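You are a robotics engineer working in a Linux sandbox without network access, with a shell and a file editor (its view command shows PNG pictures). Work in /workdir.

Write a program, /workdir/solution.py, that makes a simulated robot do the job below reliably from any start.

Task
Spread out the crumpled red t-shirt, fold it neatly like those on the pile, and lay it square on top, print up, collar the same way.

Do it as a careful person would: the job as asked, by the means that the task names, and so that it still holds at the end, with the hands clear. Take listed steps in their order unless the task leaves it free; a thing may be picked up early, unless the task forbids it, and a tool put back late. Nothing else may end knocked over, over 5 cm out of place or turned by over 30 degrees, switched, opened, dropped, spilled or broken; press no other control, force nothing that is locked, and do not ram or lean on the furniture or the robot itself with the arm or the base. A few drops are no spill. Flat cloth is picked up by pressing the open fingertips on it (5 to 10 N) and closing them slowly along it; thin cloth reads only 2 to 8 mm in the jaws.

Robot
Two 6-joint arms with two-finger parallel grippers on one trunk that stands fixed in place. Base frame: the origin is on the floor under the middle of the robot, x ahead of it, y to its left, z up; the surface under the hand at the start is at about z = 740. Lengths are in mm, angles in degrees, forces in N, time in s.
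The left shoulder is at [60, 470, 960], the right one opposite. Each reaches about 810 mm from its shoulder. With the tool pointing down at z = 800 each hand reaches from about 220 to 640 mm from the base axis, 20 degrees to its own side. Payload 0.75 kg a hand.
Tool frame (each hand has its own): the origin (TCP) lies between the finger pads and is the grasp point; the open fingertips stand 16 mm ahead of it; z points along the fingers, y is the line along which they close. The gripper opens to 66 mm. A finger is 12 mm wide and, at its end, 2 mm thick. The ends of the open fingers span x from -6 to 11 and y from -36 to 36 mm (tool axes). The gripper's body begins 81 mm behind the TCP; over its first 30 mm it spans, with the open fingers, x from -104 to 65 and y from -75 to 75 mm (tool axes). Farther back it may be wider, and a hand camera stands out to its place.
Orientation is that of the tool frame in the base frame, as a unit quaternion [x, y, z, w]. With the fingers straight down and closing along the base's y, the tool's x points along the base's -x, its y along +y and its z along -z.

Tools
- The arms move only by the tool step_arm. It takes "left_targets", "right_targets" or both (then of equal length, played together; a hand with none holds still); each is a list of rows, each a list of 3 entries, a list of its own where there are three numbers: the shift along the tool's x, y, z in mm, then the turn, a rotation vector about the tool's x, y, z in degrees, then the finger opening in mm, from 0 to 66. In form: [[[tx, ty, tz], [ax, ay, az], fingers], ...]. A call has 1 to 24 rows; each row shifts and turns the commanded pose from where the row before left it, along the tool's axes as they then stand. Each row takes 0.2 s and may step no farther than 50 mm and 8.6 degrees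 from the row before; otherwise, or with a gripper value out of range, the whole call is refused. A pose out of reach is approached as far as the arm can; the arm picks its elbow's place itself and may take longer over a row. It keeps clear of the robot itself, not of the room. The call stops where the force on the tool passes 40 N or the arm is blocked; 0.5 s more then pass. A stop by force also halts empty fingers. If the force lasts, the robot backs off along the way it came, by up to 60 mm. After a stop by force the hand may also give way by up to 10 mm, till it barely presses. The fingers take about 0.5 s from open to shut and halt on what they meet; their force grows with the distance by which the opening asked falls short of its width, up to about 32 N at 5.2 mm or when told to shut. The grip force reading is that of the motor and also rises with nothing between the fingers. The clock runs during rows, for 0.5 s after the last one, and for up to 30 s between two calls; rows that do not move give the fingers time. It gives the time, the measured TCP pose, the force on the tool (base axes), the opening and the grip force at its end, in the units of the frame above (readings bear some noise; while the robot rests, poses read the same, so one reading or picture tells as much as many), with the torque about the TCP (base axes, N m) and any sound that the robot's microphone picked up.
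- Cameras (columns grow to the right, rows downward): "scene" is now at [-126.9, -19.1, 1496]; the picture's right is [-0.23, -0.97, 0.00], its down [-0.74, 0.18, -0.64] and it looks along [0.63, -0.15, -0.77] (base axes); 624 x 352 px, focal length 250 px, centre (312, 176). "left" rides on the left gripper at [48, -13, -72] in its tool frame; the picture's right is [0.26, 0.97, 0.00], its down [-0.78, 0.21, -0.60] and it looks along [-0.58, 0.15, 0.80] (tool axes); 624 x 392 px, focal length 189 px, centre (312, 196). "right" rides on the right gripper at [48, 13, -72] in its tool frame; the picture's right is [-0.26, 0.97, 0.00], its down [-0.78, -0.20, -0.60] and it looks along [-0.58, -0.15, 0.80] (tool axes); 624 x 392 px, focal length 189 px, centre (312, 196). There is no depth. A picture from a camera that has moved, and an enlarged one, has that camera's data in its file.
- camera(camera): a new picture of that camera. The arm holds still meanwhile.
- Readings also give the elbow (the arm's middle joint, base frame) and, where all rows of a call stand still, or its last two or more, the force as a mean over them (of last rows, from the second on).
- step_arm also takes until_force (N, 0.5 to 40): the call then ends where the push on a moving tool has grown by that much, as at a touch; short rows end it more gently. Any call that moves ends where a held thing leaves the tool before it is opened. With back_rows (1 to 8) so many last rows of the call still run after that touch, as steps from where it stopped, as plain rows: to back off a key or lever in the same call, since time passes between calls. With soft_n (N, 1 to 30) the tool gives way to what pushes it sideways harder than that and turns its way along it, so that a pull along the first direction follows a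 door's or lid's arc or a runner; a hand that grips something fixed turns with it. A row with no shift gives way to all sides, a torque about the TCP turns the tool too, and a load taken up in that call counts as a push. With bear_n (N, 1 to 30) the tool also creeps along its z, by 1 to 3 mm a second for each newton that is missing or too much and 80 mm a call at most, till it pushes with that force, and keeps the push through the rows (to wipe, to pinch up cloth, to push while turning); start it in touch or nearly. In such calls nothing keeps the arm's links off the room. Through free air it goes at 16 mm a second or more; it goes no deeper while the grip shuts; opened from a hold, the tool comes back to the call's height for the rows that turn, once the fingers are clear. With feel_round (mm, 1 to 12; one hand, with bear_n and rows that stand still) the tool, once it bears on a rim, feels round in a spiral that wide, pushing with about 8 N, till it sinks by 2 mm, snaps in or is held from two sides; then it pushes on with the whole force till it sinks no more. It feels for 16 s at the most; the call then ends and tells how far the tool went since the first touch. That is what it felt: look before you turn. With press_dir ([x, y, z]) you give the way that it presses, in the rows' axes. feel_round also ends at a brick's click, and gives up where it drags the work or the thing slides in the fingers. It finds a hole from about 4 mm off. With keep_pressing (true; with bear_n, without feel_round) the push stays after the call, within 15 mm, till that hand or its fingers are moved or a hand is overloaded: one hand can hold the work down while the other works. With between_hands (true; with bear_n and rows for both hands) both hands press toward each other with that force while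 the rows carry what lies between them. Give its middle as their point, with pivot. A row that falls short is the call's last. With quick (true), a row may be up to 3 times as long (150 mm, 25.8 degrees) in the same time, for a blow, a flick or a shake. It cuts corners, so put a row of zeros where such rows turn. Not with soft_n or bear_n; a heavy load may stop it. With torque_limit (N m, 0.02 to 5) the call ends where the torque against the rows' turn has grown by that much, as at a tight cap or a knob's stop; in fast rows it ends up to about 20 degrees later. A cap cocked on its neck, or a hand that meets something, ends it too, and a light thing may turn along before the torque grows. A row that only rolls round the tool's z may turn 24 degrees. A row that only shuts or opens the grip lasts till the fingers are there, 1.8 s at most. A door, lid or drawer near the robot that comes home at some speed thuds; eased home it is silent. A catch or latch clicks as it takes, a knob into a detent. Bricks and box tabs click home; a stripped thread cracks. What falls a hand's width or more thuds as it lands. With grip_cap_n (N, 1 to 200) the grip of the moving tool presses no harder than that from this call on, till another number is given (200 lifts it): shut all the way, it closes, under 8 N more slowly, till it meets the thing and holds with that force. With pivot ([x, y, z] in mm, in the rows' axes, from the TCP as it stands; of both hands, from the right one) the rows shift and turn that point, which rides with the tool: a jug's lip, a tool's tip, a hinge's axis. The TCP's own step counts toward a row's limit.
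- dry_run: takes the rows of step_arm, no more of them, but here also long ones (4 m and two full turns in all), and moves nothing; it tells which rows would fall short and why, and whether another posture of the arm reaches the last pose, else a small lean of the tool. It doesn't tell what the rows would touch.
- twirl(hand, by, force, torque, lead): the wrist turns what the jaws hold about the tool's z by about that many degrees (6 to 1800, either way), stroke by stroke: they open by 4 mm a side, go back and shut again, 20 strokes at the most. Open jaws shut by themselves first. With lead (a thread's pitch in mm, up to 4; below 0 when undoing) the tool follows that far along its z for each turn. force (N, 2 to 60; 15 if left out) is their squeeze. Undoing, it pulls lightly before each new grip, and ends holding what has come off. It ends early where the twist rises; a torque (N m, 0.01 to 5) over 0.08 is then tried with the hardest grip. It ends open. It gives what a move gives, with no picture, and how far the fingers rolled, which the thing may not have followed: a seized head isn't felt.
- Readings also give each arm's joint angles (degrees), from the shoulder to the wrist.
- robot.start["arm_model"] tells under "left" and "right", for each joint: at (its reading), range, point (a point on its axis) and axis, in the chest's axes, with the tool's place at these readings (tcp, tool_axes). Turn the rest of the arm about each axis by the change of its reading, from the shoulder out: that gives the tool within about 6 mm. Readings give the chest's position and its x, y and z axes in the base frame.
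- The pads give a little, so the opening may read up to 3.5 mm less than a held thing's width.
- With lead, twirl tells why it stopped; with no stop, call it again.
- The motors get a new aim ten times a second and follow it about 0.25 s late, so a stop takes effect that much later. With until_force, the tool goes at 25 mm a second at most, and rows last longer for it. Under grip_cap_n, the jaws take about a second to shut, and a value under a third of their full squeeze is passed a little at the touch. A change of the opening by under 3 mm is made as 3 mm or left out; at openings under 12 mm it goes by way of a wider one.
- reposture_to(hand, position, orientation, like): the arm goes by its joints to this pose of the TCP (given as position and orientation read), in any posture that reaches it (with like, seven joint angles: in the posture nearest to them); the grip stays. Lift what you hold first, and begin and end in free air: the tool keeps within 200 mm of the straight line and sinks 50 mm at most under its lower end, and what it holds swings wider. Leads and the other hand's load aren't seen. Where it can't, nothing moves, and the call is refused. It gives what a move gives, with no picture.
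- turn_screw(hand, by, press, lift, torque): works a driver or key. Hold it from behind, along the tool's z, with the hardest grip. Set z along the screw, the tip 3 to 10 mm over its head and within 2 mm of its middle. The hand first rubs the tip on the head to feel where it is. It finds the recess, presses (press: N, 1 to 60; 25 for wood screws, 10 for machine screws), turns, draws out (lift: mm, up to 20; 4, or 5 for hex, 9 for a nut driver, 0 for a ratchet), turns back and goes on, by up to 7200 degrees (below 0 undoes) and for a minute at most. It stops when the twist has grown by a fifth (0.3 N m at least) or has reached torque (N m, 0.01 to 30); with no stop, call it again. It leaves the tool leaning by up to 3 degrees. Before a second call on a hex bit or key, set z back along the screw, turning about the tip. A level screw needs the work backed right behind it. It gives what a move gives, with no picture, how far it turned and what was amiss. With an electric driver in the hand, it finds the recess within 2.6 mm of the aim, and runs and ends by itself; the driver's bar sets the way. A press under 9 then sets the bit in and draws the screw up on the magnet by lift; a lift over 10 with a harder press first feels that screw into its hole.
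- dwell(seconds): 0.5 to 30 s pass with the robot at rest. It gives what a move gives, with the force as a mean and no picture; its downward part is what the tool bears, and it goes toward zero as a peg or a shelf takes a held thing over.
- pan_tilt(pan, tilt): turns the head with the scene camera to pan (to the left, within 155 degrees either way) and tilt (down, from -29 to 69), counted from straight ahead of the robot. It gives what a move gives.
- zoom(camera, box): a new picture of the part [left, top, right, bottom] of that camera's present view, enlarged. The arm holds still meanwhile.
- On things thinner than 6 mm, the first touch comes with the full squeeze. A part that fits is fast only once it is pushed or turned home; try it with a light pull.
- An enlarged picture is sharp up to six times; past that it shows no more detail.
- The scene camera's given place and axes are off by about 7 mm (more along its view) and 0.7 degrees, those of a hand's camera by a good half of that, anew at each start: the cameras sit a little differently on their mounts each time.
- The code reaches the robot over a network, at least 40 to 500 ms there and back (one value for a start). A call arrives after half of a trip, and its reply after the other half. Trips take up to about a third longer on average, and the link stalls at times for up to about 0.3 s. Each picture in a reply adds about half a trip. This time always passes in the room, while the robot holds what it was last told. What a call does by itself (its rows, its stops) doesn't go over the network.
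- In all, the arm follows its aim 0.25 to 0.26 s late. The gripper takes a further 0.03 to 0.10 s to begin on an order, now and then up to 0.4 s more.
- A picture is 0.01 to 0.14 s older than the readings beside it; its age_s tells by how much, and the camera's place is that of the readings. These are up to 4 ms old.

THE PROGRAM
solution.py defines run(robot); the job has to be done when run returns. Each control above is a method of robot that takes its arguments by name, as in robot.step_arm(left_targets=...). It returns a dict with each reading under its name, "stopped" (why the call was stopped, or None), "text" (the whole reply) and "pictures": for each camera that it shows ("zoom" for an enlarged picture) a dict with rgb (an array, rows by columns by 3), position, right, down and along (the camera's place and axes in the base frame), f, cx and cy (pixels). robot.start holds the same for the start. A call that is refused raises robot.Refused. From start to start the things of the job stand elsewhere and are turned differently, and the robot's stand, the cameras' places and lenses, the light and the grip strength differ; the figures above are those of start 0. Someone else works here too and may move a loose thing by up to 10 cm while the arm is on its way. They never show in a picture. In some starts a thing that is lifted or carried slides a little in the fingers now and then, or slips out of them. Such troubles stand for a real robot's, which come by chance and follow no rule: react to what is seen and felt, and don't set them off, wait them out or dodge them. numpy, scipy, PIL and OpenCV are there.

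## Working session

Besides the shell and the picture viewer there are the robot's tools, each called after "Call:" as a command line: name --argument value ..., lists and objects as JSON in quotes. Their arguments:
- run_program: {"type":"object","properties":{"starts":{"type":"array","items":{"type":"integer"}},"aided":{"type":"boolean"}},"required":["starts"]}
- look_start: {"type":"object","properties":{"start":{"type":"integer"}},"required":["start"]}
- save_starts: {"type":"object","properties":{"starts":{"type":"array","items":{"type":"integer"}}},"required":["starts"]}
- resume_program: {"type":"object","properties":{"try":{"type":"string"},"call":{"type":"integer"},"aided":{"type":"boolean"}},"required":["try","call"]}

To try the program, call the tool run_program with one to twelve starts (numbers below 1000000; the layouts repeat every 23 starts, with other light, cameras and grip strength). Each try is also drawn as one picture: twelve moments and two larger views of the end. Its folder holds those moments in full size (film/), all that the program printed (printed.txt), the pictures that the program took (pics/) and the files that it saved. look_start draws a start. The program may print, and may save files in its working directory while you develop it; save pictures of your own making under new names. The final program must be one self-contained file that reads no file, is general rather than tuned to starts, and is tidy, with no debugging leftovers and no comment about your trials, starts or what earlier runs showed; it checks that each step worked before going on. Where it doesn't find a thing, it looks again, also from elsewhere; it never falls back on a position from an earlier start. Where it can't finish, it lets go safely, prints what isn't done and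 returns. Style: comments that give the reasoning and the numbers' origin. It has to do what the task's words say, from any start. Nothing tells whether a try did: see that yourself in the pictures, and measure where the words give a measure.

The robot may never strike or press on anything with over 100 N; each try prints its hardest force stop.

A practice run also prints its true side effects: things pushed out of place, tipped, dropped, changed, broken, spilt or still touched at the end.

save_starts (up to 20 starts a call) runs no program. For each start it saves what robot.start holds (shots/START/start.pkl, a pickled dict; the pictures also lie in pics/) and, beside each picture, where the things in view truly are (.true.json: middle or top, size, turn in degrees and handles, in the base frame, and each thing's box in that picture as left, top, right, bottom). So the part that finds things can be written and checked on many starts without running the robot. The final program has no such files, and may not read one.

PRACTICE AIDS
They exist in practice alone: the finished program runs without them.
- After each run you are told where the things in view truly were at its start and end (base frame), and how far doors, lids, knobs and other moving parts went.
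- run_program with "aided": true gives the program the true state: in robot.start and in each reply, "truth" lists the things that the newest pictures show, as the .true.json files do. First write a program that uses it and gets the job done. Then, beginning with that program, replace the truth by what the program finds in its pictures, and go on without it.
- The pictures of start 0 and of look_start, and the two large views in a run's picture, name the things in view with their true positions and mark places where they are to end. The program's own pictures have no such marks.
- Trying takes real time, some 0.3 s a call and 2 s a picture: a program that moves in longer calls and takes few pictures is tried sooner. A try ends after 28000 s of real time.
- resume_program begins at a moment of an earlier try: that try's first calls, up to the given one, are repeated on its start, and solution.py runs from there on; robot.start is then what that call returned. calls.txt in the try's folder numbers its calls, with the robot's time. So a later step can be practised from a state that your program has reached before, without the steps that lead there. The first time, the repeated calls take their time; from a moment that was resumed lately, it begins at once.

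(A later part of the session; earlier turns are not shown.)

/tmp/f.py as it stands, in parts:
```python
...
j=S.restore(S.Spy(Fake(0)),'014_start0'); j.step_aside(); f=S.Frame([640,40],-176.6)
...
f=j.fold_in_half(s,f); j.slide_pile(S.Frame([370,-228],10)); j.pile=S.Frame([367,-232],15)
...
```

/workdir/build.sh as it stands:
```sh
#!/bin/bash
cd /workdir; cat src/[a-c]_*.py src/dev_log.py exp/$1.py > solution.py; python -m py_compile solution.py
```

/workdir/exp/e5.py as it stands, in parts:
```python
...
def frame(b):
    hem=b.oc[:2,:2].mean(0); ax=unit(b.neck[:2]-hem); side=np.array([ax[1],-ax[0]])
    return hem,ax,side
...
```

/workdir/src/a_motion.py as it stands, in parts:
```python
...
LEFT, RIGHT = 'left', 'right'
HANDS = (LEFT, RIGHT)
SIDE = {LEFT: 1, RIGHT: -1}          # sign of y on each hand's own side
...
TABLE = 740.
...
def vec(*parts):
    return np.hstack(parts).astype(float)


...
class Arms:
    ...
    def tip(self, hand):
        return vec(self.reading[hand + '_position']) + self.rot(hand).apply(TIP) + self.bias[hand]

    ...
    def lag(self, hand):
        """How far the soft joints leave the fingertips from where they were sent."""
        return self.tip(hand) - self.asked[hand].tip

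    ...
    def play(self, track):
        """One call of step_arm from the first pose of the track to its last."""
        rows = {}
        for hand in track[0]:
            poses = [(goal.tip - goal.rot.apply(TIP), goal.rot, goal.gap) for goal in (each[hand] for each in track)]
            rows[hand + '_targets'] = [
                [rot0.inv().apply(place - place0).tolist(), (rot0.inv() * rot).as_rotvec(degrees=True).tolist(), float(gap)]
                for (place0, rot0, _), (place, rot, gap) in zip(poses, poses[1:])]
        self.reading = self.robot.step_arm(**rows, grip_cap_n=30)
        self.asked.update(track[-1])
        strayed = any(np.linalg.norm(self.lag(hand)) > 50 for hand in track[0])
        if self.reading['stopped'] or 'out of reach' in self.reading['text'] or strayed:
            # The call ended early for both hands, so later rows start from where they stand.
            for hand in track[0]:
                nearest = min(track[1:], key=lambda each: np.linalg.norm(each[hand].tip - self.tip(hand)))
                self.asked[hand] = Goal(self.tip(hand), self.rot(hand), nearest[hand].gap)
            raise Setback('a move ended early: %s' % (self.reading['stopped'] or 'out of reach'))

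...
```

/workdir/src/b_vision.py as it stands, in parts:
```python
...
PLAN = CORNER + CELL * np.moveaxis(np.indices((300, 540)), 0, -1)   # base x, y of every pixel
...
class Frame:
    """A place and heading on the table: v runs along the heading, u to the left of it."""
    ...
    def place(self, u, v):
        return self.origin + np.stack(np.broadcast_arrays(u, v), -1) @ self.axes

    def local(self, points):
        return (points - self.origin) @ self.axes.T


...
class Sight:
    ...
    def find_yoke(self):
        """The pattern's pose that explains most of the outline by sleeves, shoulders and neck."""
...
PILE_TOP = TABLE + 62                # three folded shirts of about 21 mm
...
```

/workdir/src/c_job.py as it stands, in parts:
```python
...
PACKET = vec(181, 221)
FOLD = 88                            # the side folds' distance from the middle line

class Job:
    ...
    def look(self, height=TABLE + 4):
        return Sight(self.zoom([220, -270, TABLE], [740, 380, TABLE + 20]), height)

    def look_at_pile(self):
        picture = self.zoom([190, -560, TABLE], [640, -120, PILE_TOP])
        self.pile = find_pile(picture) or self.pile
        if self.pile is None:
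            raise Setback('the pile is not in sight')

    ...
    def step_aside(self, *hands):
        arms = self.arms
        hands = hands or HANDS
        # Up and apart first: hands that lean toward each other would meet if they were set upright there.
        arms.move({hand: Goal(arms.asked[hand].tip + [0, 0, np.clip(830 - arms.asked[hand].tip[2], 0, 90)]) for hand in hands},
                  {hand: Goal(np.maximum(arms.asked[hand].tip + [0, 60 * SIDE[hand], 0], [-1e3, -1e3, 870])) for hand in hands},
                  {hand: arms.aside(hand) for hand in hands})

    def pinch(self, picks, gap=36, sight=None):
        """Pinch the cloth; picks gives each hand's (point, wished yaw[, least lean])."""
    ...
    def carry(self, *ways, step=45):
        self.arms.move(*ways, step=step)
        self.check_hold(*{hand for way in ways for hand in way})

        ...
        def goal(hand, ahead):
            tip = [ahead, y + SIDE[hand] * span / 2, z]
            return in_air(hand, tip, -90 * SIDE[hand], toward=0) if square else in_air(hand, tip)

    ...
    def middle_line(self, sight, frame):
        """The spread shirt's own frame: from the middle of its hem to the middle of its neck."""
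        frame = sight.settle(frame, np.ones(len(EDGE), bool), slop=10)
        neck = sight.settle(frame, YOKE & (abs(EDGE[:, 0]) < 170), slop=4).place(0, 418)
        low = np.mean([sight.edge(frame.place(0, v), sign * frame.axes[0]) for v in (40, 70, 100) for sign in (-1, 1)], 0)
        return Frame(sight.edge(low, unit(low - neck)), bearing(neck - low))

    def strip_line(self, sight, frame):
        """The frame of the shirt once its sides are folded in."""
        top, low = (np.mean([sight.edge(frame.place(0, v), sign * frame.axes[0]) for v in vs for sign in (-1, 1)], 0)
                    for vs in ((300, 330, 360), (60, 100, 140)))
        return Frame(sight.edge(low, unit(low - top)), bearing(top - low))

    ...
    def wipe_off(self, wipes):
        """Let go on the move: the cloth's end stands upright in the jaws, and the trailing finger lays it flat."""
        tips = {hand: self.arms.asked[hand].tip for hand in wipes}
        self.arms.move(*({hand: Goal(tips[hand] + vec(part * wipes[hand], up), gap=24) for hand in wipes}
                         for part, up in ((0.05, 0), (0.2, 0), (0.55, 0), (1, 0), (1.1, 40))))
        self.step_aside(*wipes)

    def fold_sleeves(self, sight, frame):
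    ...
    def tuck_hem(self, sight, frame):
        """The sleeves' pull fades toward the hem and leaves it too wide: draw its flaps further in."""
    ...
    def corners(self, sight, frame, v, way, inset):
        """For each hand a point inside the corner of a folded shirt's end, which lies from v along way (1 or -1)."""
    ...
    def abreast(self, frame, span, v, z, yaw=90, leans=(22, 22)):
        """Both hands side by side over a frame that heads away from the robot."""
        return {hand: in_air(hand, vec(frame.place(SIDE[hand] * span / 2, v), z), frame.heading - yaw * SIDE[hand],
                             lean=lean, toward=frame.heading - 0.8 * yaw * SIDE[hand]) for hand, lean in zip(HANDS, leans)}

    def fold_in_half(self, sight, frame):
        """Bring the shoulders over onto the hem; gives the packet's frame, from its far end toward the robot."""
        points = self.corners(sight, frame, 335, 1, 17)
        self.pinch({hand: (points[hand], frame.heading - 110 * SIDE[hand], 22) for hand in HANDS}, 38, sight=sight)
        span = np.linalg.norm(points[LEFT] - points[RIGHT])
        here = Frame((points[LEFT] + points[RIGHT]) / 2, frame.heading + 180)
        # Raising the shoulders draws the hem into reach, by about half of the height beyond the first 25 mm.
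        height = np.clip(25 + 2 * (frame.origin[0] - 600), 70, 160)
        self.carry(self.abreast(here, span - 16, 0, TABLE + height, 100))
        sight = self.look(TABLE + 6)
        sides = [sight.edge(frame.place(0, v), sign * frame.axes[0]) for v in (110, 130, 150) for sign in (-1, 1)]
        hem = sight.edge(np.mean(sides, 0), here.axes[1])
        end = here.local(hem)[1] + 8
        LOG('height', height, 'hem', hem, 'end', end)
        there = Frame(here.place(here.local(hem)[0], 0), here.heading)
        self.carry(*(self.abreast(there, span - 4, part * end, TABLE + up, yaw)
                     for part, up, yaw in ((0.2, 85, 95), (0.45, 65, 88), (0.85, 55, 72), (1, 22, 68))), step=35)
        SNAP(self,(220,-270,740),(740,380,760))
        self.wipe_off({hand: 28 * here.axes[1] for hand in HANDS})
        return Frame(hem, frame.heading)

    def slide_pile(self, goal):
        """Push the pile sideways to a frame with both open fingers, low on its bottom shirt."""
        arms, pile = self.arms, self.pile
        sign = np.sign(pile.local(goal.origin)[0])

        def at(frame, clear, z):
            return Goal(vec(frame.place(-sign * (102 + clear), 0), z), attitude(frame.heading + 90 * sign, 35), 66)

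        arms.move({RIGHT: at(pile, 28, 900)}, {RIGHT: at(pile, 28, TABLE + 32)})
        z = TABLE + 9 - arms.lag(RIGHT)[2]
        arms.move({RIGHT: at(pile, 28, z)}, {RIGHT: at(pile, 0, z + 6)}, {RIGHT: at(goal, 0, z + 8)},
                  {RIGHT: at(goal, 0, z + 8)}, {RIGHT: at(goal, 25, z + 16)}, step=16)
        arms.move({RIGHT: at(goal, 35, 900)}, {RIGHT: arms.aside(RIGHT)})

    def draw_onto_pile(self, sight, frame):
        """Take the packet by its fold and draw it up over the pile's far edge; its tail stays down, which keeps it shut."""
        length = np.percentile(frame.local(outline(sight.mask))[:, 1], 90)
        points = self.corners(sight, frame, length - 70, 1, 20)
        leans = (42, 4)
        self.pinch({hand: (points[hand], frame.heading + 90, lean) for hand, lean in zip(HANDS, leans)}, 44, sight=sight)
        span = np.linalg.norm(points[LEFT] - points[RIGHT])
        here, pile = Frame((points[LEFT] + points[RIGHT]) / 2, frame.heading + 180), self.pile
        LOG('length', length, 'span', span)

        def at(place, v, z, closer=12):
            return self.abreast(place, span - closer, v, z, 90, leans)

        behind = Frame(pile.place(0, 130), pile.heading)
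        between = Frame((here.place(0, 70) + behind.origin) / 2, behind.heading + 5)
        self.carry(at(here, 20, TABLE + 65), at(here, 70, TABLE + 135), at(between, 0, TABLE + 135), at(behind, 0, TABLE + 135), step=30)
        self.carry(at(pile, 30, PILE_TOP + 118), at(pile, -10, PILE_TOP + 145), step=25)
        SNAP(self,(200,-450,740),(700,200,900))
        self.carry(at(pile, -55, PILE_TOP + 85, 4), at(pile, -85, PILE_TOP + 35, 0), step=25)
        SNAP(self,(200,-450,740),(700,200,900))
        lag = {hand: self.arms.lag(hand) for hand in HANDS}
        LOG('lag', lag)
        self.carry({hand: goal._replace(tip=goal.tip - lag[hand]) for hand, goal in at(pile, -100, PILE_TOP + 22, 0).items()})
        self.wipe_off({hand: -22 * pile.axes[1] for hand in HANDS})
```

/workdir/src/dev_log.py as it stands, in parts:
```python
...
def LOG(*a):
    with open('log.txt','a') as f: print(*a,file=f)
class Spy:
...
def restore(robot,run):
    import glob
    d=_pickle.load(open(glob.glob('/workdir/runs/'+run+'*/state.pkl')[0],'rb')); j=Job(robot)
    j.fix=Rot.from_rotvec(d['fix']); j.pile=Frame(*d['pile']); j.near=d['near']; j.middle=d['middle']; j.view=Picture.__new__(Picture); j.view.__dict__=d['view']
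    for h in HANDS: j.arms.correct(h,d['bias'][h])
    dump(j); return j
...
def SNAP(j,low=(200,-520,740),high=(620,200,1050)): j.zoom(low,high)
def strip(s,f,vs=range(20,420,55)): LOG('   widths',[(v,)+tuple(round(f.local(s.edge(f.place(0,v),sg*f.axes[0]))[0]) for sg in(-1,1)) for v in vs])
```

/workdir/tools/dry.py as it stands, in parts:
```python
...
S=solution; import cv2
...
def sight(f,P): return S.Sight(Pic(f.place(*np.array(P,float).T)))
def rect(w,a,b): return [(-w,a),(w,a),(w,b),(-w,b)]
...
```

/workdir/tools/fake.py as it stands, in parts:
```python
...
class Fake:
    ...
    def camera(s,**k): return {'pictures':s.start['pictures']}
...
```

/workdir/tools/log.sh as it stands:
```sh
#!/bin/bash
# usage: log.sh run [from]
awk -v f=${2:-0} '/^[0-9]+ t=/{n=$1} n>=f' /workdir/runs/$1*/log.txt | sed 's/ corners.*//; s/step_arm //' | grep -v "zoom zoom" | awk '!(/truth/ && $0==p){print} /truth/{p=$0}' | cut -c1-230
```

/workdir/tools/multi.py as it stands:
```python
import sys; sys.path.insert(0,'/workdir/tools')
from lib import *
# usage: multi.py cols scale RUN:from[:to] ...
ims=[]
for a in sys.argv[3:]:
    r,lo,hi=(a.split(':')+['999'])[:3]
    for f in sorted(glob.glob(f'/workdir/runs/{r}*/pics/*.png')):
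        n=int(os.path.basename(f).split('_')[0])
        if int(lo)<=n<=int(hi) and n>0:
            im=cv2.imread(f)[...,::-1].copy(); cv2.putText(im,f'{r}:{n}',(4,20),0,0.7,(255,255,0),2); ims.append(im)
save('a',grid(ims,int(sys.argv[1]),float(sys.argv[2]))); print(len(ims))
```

View /workdir/view/a.png

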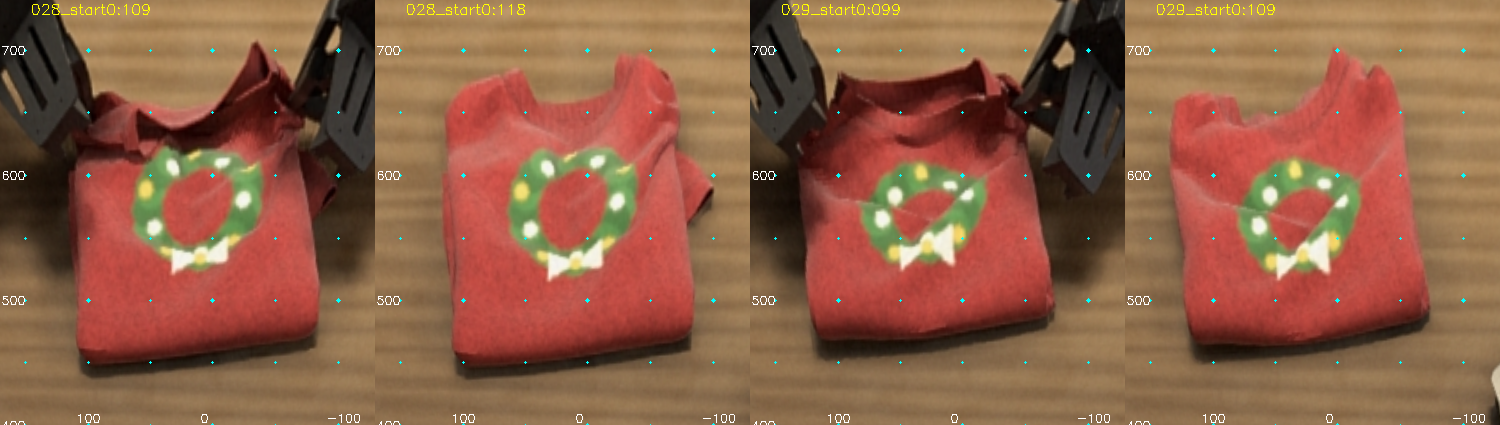

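```bash
cd /workdir; cp src/c_job.py exp/c_job_029.py
python - <<'E'
s=open('src/c_job.py').read()
a=s.index('    def fold_in_half'); b=s.index('    def slide_pile'); c=s.index('    def draw_onto_pile')
new='''    def steer(self, *ways, step=35):
        """Carry through the ways one by one, each time allowing for the lag that the last one ended with."""
        for way in ways:
            self.carry({hand: goal._replace(tip=goal.tip - np.clip(self.arms.lag(hand), -25, 25)) for hand, goal in way.items()},
                       step=step)

    def fold_onto_pile(self, sight, frame):
        points = self.corners(sight, frame, 335, 1, 17)
        leans = (40, 4)
        self.pinch({hand: (points[hand], frame.heading - 100 * SIDE[hand], lean) for hand, lean in zip(HANDS, leans)}, 38, sight=sight)
        span = np.linalg.norm(points[LEFT] - points[RIGHT])
        here, pile = Frame((points[LEFT] + points[RIGHT]) / 2, frame.heading + 180), self.pile
        LOG('span', span, 'points', points)

        def at(place, v, z, u=0):
            return self.abreast(Frame(place.place(u, 0), place.heading), span - 4, v, z, 90, leans)

        def snap():
            SNAP(self,(200,-450,740),(700,200,900))
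            for h in HANDS: self.robot.camera(camera=h)
            LOG('at', [vec(pile.local(self.arms.tip(h)[:2]), self.arms.tip(h)[2] - PILE_TOP).round() for h in HANDS])

        self.steer(at(here, 10, TABLE + 100), at(here, 130, TABLE + 240), at(pile, 140, TABLE + 265, -20))
        snap()
        self.steer(at(pile, 20, TABLE + 290, -8), at(pile, -70, PILE_TOP + 265))
        snap()
        self.steer(at(pile, -150, PILE_TOP + 265))
        snap()
        self.steer(at(pile, -150, PILE_TOP + 190), at(pile, -120, PILE_TOP + 135))
        snap()
        self.steer(at(pile, -10, PILE_TOP + 110), at(pile, 50, PILE_TOP + 62), at(pile, 69, PILE_TOP + 32))
        snap()
        self.wipe_off({hand: 28 * pile.axes[1] for hand in HANDS})

'''
s=s[:a]+new+s[b:c].rstrip()+'\n'
s=s.replace('FOLD = 88 ','FOLD = 85 ')
open('src/c_job.py','w').write(s)
m=open('src/a_motion.py').read().replace('**rows, grip_cap_n=30','**rows'); open('src/a_motion.py','w').write(m)
E
cat > exp/j5.py <<'E'
def run(robot):
    robot=Spy(robot); j=restore(robot,'014_start0'); a=j.arms
    try:
        s=j.look(); f=j.middle_line(s,s.find_yoke()); LOG('frame',f.origin,f.heading)
        j.fold_sleeves(s,f)
        for k in range(2):
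            s=j.look(TABLE+8); f=j.strip_line(s,f); strip(s,f)
            if k==1 or not j.tuck_hem(s,f): break
        home=j.pile
        j.slide_pile(Frame([385,-205],12)); j.look_at_pile(); LOG('pile',j.pile.origin,j.pile.heading)
        s=j.look(TABLE+8)
        j.fold_onto_pile(s,f)
        j.look_at_pile()
    except Setback as e: print(e)
E
./build.sh j5; cat tools/dry.py | head -60; cat /tmp/f.py
```

```text
import sys; sys.argv=['x','0']; sys.path.insert(0,'/workdir/tools')
exec(open('/workdir/tools/fake.py').read().replace("solution.run(Fake(int(sys.argv[1])))",""))
S=solution; import cv2
class Pic:
    """a synthetic plan view of a red polygon"""
    def __init__(s,poly): s.poly=poly
    def plan(s,h):
        im=np.zeros((300,540,3),np.uint8)+np.uint8([140,100,60]); cv2.fillPoly(im,[np.round((s.poly-S.CORNER)/2)[:,::-1].astype(np.int32)],(180,60,55)); return im
def sight(f,P): return S.Sight(Pic(f.place(*np.array(P,float).T)))
def rect(w,a,b): return [(-w,a),(w,a),(w,b),(-w,b)]
def show(n=3000): print(open('log.txt').read()[-n:]); open('log.txt','w')
exec(open('/workdir/tools/dry.py').read())
j=S.restore(S.Spy(Fake(0)),'014_start0'); j.step_aside(); f=S.Frame([640,40],-176.6)
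s=sight(f,S.PATTERN); j.look=lambda *a:s
j.fold_sleeves(s,f)
s=sight(f,rect(108,0,405)); j.tuck_hem(s,f)
s=sight(f,rect(130,0,405)); j.tuck_hem(s,f)
s=sight(f,rect(92,0,405)); s2=sight(f,rect(92,43,405)); n=[0]
def lk(*a): n[0]+=1; return s if n[0]==1 else s2
j.look=lk
f=j.fold_in_half(s,f); j.slide_pile(S.Frame([370,-228],10)); j.pile=S.Frame([367,-232],15)
s=sight(f,rect(92,-20,200)); j.look=lambda *a:s
j.draw_onto_pile(s,f); j.slide_pile(S.Frame([370,-381],0)); print(''.join(l for l in open('log.txt') if 'pinch' not in l or 'gap 2.3' in l)); open('log.txt','w')
```

```bash
cd /workdir; cat tools/fake.py | cut -c1-220; cat > /tmp/f.py <<'E'
exec(open('/workdir/tools/dry.py').read())
j=S.restore(S.Spy(Fake(0)),'014_start0'); j.step_aside(); f=S.Frame([640,25],-176.6)
j.slide_pile(S.Frame([385,-205],12)); j.pile=S.Frame([367,-225],22)
s=sight(f,rect(92,0,405)); j.look=lambda *a:s
j.fold_onto_pile(s,f); print(''.join(l for l in open('log.txt') if 'camera' not in l and 'zoom' not in l)); open('log.txt','w')
E
cd /tmp; rm -f log.txt; python f.py 2>&1 | cut -c1-200 | tail -50
```

```text
import sys,pickle,json,numpy as np,os
sys.path.insert(0,'/workdir')
from scipy.spatial.transform import Rotation as Rot
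import solution
class Refused(Exception): pass
class Fake:
    Refused=Refused
    def __init__(s,i):
        s.start=pickle.load(open(f'/workdir/shots/{i}/start.pkl','rb')); s.r=dict(s.start); s.k=0
    def step_arm(s,**kw):
        s.r=dict(s.r)
        for h in ('left','right'):
            for t,a,g in kw.get(h+'_targets',[]):
                assert np.linalg.norm(t)<=50 and np.linalg.norm(a)<=8.6,(t,a)
                R=Rot.from_quat(s.r[h+'_orientation']); s.r[h+'_position']=(np.array(s.r[h+'_position'])+R.apply(t)).tolist(); R=R*Rot.from_rotvec(a,degrees=True); s.r[h+'_orientation']=R.as_quat().tolist(); s.r[h+'_fing
                sp=solution.spare_reach(h,np.array(s.r[h+'_position'])+R.apply(solution.TIP),R)
                if sp<3: print('reach',h,np.round(s.r[h+'_position']),round(sp))
        s.r['clock']=round(s.r['clock']+.7+.2*max(len(v) for k,v in kw.items() if 'targets' in k),1)
        return s.r
    def pan_tilt(s,**k): return s.r
    def camera(s,**k): return {'pictures':s.start['pictures']}
    def zoom(s,**k): return {'pictures':{'zoom':s.start['pictures']['scene']}}
os.makedirs('/tmp/fake',exist_ok=True); os.chdir('/tmp/fake'); open('log.txt','w')
solution.run(Fake(int(sys.argv[1])))
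1 t=2.7 real=0 step_arm step_aside | l [300, 470, 980] F[0, 0, 0] gap 40.0/0 | r [301, -470, 980] F[0, 1, 0] gap 40.0/0
2 t=6.8 real=0 step_arm slide_pile | r [385, -519, 772] F[0, 1, 0] gap 66.0/0
3 t=11.3 real=0 step_arm slide_pile | r [412, -329, 765] F[0, 1, 0] gap 66.0/0
4 t=15.8 real=0 step_arm slide_pile | r [301, -470, 980] F[0, 1, 0] gap 40.0/0
5 t=19.7 real=0 step_arm pinch<fold_onto_pile | l [248, 74, 785] F[0, 0, 0] gap 38.0/0 | r [258, -70, 785] F[0, 1, 0] gap 38.0/0
6 t=20.8 real=0 step_arm pinch<fold_onto_pile | l [248, 74, 742] F[0, 0, 0] gap 38.0/0 | r [258, -70, 742] F[0, 1, 0] gap 38.0/0
7 t=21.7 real=0 step_arm pinch<fold_onto_pile | l [248, 74, 737] F[0, 0, 0] gap 38.0/0 | r [258, -70, 736] F[0, 1, 0] gap 38.0/0
8 t=22.6 real=0 step_arm pinch<fold_onto_pile | l [248, 74, 732] F[0, 0, 0] gap 38.0/0 | r [258, -70, 731] F[0, 1, 0] gap 38.0/0
9 t=23.5 real=0 step_arm pinch<fold_onto_pile | l [248, 74, 727] F[0, 0, 0] gap 38.0/0 | r [258, -70, 726] F[0, 1, 0] gap 38.0/0
10 t=24.4 real=0 step_arm pinch<fold_onto_pile | l [248, 74, 722] F[0, 0, 0] gap 38.0/0 | r [258, -70, 721] F[0, 1, 0] gap 38.0/0
11 t=25.7 real=0 step_arm pinch<fold_onto_pile | l [248, 74, 722] F[0, 0, 0] gap 2.3/0 | r [258, -70, 721] F[0, 1, 0] gap 2.3/0
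span 143.99999999999991 points {'left': array([248.41288787,  73.86239466]), 'right': array([256.95300566, -69.88414056])}
12 t=27.2 real=0 step_arm carry<steer | l [258, 72, 840] F[0, 0, 0] gap 2.3/0 | r [267, -67, 840] F[0, 1, 0] gap 2.3/0
13 t=29.1 real=0 step_arm carry<steer | l [378, 79, 980] F[0, 0, 0] gap 2.3/0 | r [387, -60, 980] F[0, 1, 0] gap 2.3/0
14 t=31.2 real=0 step_arm carry<steer | l [478, -126, 1005] F[0, 0, 0] gap 2.3/0 | r [531, -256, 1005] F[0, 1, 0] gap 2.3/0
at [array([ 50., 140., 203.]), array([-90., 140., 203.])]
18 t=32.7 real=0 step_arm carry<steer | l [362, -160, 1030] F[0, 0, 0] gap 2.3/0 | r [415, -290, 1030] F[0, 1, 0] gap 2.3/0
19 t=34.0 real=0 step_arm carry<steer | l [276, -186, 1067] F[0, 0, 0] gap 2.3/0 | r [329, -316, 1067] F[0, 1, 0] gap 2.3/0
at [array([ 70., -70., 265.]), array([-70., -70., 265.])]
23 t=35.3 real=0 step_arm carry<steer | l [201, -216, 1067] F[0, 0, 0] gap 2.3/0 | r [255, -346, 1067] F[0, 1, 0] gap 2.3/0
at [array([  70., -150.,  265.]), array([ -70., -150.,  265.])]
27 t=36.6 real=0 step_arm carry<steer | l [201, -216, 992] F[0, 0, 0] gap 2.3/0 | r [255, -346, 992] F[0, 1, 0] gap 2.3/0
28 t=37.7 real=0 step_arm carry<steer | l [229, -205, 937] F[0, 0, 0] gap 2.3/0 | r [283, -335, 937] F[0, 1, 0] gap 2.3/0
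at [array([  70., -120.,  135.]), array([ -70., -120.,  135.])]
32 t=39.2 real=0 step_arm carry<steer | l [331, -164, 912] F[0, 0, 0] gap 2.3/0 | r [385, -294, 912] F[0, 1, 0] gap 2.3/0
33 t=40.5 real=0 step_arm carry<steer | l [387, -142, 864] F[0, 0, 0] gap 2.3/0 | r [440, -271, 864] F[0, 1, 0] gap 2.3/0
34 t=41.6 real=0 step_arm carry<steer | l [404, -134, 834] F[0, 0, 0] gap 2.3/0 | r [458, -264, 834] F[0, 1, 0] gap 2.3/0
at [array([70., 69., 32.]), array([-70.,  69.,  32.])]
38 t=43.3 real=0 step_arm wipe_off<fold_onto_pile | l [433, -123, 874] F[0, 0, 0] gap 24.0/0 | r [486, -252, 874] F[0, 1, 0] gap 24.0/0
39 t=47.6 real=0 step_arm step_aside<wipe_off | l [300, 470, 980] F[0, 0, 0] gap 40.0/0 | r [301, -470, 980] F[0, 1, 0] gap 40.0/0
```

Call:
resume_program --try "017_start0" --call 44 --aided true

```text
start 0: the program ran to its end; ended at 184 s after 62 calls; force stops 0; side effects: tee pile was pushed out of place; picture: runs/030_start0/film.png
truly, at the start (base frame, mm): small red t-shirt middle [394.0, 42.0, 753.0], its own corners (two of the hem, then the upper outer ends) [[438.0, 176.0, 757.0], [318.0, 35.0, 741.0], [571.0, 74.0, 744.0], [424.0, 3.0, 756.0]], the middle of its top edge [422.0, 15.0, 750.0], 35% lying open; folded green t-shirt middle [370.0, -381.0, 792.0], turned -90.0 degrees; folded cream t-shirt middle [378.0, -375.0, 771.0], turned -89.0 degrees; folded green t-shirt middle [370.0, -383.0, 750.0], turned -91.0 degrees
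truly, at the end (base frame, mm): small red t-shirt middle [349.0, -250.0, 812.0], its own corners (two of the hem, then the upper outer ends) [[402.0, -246.0, 810.0], [393.0, -372.0, 742.0], [381.0, -312.0, 808.0], [373.0, -211.0, 812.0]], the middle of its top edge [457.0, -186.0, 804.0], 32% lying open; folded green t-shirt middle [356.0, -229.0, 792.0], turned -70.0 degrees; folded cream t-shirt middle [359.0, -224.0, 771.0], turned -69.0 degrees; folded green t-shirt middle [356.0, -226.0, 750.0], turned -71.0 degrees; low laundry basket middle [640.0, 470.0, 777.0], turned -87.0 degrees
```

```bash
cd /workdir; tools/log.sh 030_start0 15 | cut -c1-170 | grep -v "camera"; python tools/multi.py 4 0.64 030_start0:75
```

```text
15 t=103.5 real=4 step_aside<wipe_off | r [300, -469, 981] F[0, 1, -5] gap 39.7/0
     truth [[625, 81, 764], [631, -40, 757], [290, 71, 762], [327, 4, 752]] neck [238, 17, 742] open 0.51 top 775.0
   widths [(20, -98, 110), (75, -101, 101), (130, -97, 93), (185, -91, 81), (240, -86, 85), (295, -88, 88), (350, -91, 92), (405, 0, 0)]
hem left 101.66720038509666 58.13929227089474
hem right 110.50489541111935 2.0411482245777446
17 t=107.5 real=3 pinch<tuck_hem | l [595, 113, 797] F[-9, 5, 2] gap 30.2/0 | r [602, -60, 795] F[-13, -8, 3] gap 29.8/0
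19 t=109.2 real=5 pinch<tuck_hem | l [590, 103, 747] F[3, -1, 6] gap 30.1/0 | r [602, -50, 754] F[-11, -8, 12] gap 29.6/0
     truth [[623, 83, 765], [631, -37, 758], [290, 71, 762], [327, 4, 752]] neck [238, 17, 742] open 0.5 top 775.0
20 t=115.3 real=48 pinch<tuck_hem | l [591, 100, 747] F[-10, 5, 9] gap 2.9/6 | r [602, -47, 754] F[-9, -4, 10] gap 2.6/6
     truth [[617, 89, 768], [627, -45, 757], [300, 71, 762], [333, 3, 751]] neck [240, 18, 742] open 0.5 top 773.0
21 t=117.7 real=19 carry<turn_over | l [601, 69, 763] F[-3, 1, 2] gap 2.6/6 | r [600, 0, 767] F[1, 0, 3] gap 2.4/4
     truth [[626, 60, 783], [629, 2, 764], [306, 74, 762], [337, 5, 751]] neck [245, 23, 742] open 0.47 top 783.0
22 t=124.3 real=39 wipe_off<tuck_hem | l [594, 72, 772] F[14, -8, -5] gap 23.6/0 | r [594, -4, 776] F[15, 8, -6] gap 24.4/0
     truth [[636, 59, 764], [630, 5, 758], [306, 74, 762], [336, 4, 751]] neck [245, 23, 742] open 0.48 top 777.0
23 t=128.3 real=8 step_aside<wipe_off | l [306, 469, 984] F[8, -1, 1] gap 39.6/0 | r [303, -469, 984] F[7, 0, 2] gap 40.4/0
     truth [[637, 58, 762], [630, 6, 757], [306, 74, 762], [337, 4, 751]] neck [245, 23, 742] open 0.48 top 776.0
   widths [(20, -81, 71), (75, -83, 82), (130, -85, 86), (185, -86, 89), (240, -82, 89), (295, -87, 91), (350, -93, 93), (405, -55, 84)]
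25 t=132.8 real=4 slide_pile<_run_code | r [392, -522, 785] F[2, -1, 2] gap 66.0/0
26 t=137.5 real=11 slide_pile<_run_code | r [413, -331, 758] F[-4, 0, 0] gap 66.0/0
27 t=142.0 real=5 slide_pile<_run_code | r [299, -470, 980] F[1, 1, -6] gap 40.0/0
pile [ 358.69032515 -238.1244091 ] 23.698589324951172
30 t=146.6 real=5 pinch<fold_onto_pile | l [274, 91, 791] F[-3, 4, 4] gap 39.6/0 | r [271, -58, 794] F[1, 1, 3] gap 37.0/0
32 t=148.8 real=9 pinch<fold_onto_pile | l [267, 86, 746] F[-2, 5, 10] gap 36.7/0 | r [262, -56, 744] F[2, 1, 8] gap 37.0/0
     truth [[637, 58, 762], [630, 6, 757], [305, 74, 761], [336, 4, 751]] neck [245, 22, 742] open 0.48 top 776.0
33 t=154.9 real=60 pinch<fold_onto_pile | l [268, 84, 746] F[0, 3, 10] gap 3.4/15 | r [262, -55, 744] F[2, 3, 12] gap 2.9/31
     truth [[628, 60, 764], [623, 2, 757], [295, 74, 761], [324, 3, 751]] neck [243, 25, 755] open 0.46 top 773.0
span 145.3444185374863 points {'left': array([262.1924952 ,  88.10649916]), 'right': array([258.53479343, -57.19188768])}
34 t=156.6 real=12 carry<steer | l [262, 90, 823] F[6, -7, -5] gap 3.4/14 | r [263, -64, 817] F[0, 0, -6] gap 2.8/32
     truth [[608, 58, 764], [604, 1, 757], [296, 67, 814], [304, 7, 783]] neck [249, 25, 830] open 0.45 top 847.0
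35 t=158.9 real=16 carry<steer | l [379, 91, 981] F[-1, 2, -4] gap 3.4/15 | r [393, -43, 996] F[-9, -11, -5] gap 2.8/32
     truth [[598, 58, 764], [600, 2, 757], [462, 2, 898], [404, 11, 924]] neck [360, 32, 977] open 0.29 top 1016.0
36 t=161.2 real=14 carry<steer | l [471, -134, 1012] F[-9, 14, -3] gap 3.4/14 | r [522, -266, 1007] F[-11, -5, -5] gap 2.8/32
     truth [[556, -62, 765], [599, -97, 757], [579, -255, 901], [520, -194, 945]] neck [476, -196, 1007] open 0.22 top 1032.0
     truth [[556, -62, 765], [599, -98, 757], [575, -254, 900], [520, -193, 945]] neck [476, -197, 1007] open 0.21 top 1033.0
     truth [[556, -62, 765], [599, -98, 757], [576, -254, 900], [520, -193, 945]] neck [476, -197, 1007] open 0.21 top 1033.0
     truth [[556, -62, 765], [599, -98, 757], [575, -254, 900], [520, -193, 945]] neck [476, -197, 1007] open 0.21 top 1033.0
at [array([ 50., 146., 210.]), array([-91., 138., 205.])]
40 t=163.8 real=9 carry<steer | l [353, -178, 999] F[0, 2, -4] gap 3.4/14 | r [413, -302, 1023] F[9, 4, 3] gap 2.8/32
     truth [[566, -155, 764], [589, -207, 757], [488, -296, 928], [419, -216, 929]] neck [358, -236, 997] open 0.28 top 1042.0
41 t=165.3 real=10 carry<steer | l [265, -204, 1071] F[0, 7, -5] gap 3.4/14 | r [324, -328, 1070] F[8, 3, 4] gap 2.8/32
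     truth [[502, -202, 767], [511, -260, 766], [391, -322, 968], [324, -266, 1008]] neck [274, -267, 1061] open 0.27 top 1089.0
     truth [[502, -203, 767], [510, -261, 765], [391, -321, 969], [324, -264, 1008]] neck [273, -267, 1059] open 0.27 top 1088.0
     truth [[502, -203, 767], [510, -261, 765], [391, -321, 969], [324, -263, 1008]] neck [273, -267, 1059] open 0.27 top 1088.0
     truth [[502, -203, 767], [511, -261, 765], [391, -322, 969], [324, -264, 1008]] neck [273, -267, 1059] open 0.27 top 1088.0
at [array([ 69., -72., 269.]), array([-68., -69., 268.])]
45 t=167.6 real=7 carry<steer | l [193, -233, 1082] F[0, -3, 3] gap 3.4/14 | r [249, -361, 1069] F[6, 2, 3] gap 2.8/32
     truth [[407, -249, 813], [416, -317, 804], [301, -358, 960], [241, -297, 1020]] neck [204, -295, 1077] open 0.25 top 1093.0
     truth [[397, -254, 813], [407, -337, 784], [299, -362, 960], [242, -295, 1020]] neck [207, -295, 1079] open 0.24 top 1093.0
     truth [[397, -254, 813], [402, -348, 755], [301, -357, 960], [242, -295, 1020]] neck [206, -295, 1078] open 0.24 top 1093.0
     truth [[397, -254, 813], [402, -348, 755], [301, -360, 960], [242, -295, 1020]] neck [206, -295, 1078] open 0.25 top 1093.0
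at [array([  71., -149.,  280.]), array([ -68., -151.,  267.])]
49 t=169.8 real=9 carry<steer | l [192, -233, 999] F[0, -1, 3] gap 3.4/14 | r [248, -365, 996] F[1, 2, 3] gap 2.8/32
     truth [[396, -254, 814], [398, -359, 748], [296, -362, 886], [247, -281, 928]] neck [200, -295, 993] open 0.26 top 1018.0
50 t=171.0 real=8 carry<steer | l [223, -221, 937] F[0, -2, 4] gap 3.4/13 | r [280, -352, 940] F[-1, 1, 3] gap 2.8/32
     truth [[396, -254, 814], [395, -369, 745], [329, -340, 831], [283, -254, 862]] neck [229, -281, 930] open 0.24 top 961.0
     truth [[396, -254, 814], [395, -369, 745], [332, -337, 831], [284, -261, 862]] neck [230, -281, 930] open 0.24 top 961.0
     truth [[396, -254, 814], [395, -369, 745], [332, -338, 831], [284, -257, 861]] neck [230, -281, 929] open 0.24 top 960.0
     truth [[396, -254, 814], [395, -369, 745], [332, -337, 831], [284, -261, 862]] neck [230, -281, 929] open 0.24 top 960.0
at [array([  70., -117.,  135.]), array([ -72., -118.,  138.])]
54 t=173.4 real=12 carry<steer | l [319, -172, 892] F[-2, 7, -3] gap 3.4/14 | r [374, -309, 908] F[-7, -3, 0] gap 2.8/32
     truth [[395, -254, 815], [393, -371, 743], [359, -315, 808], [336, -230, 820]] neck [329, -229, 901] open 0.25 top 934.0
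55 t=174.8 real=12 carry<steer | l [375, -153, 883] F[-6, 16, 0] gap 3.4/14 | r [435, -283, 866] F[-7, -2, 1] gap 2.8/33
     truth [[401, -247, 811], [394, -370, 744], [379, -312, 808], [370, -213, 817]] neck [383, -214, 876] open 0.27 top 897.0
56 t=175.9 real=9 carry<steer | l [395, -149, 841] F[0, -2, 3] gap 3.4/14 | r [452, -275, 834] F[-7, -3, 1] gap 2.8/32
     truth [[402, -246, 809], [393, -371, 742], [381, -312, 808], [374, -211, 811]] neck [402, -208, 842] open 0.28 top 865.0
     truth [[402, -246, 809], [393, -371, 742], [381, -312, 808], [374, -211, 811]] neck [403, -208, 842] open 0.28 top 865.0
     truth [[402, -246, 809], [393, -372, 742], [381, -312, 808], [374, -211, 811]] neck [403, -208, 842] open 0.28 top 865.0
     truth [[402, -246, 809], [393, -372, 742], [382, -312, 808], [374, -211, 811]] neck [403, -207, 842] open 0.28 top 865.0
at [array([67., 70., 39.]), array([-71.,  70.,  32.])]
60 t=178.6 real=14 wipe_off<fold_onto_pile | l [420, -131, 847] F[-2, 1, -4] gap 24.2/0 | r [478, -263, 857] F[-1, 0, -5] gap 23.8/0
     truth [[402, -246, 810], [393, -372, 742], [381, -312, 808], [373, -211, 812]] neck [457, -186, 804] open 0.32 top 842.0
61 t=183.2 real=12 step_aside<wipe_off | l [300, 468, 981] F[2, 0, -5] gap 40.3/0 | r [303, -470, 985] F[7, 1, 2] gap 39.7/0
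     truth [[402, -246, 810], [393, -372, 742], [381, -312, 808], [373, -211, 812]] neck [457, -186, 804] open 0.32 top 841.0
22
```

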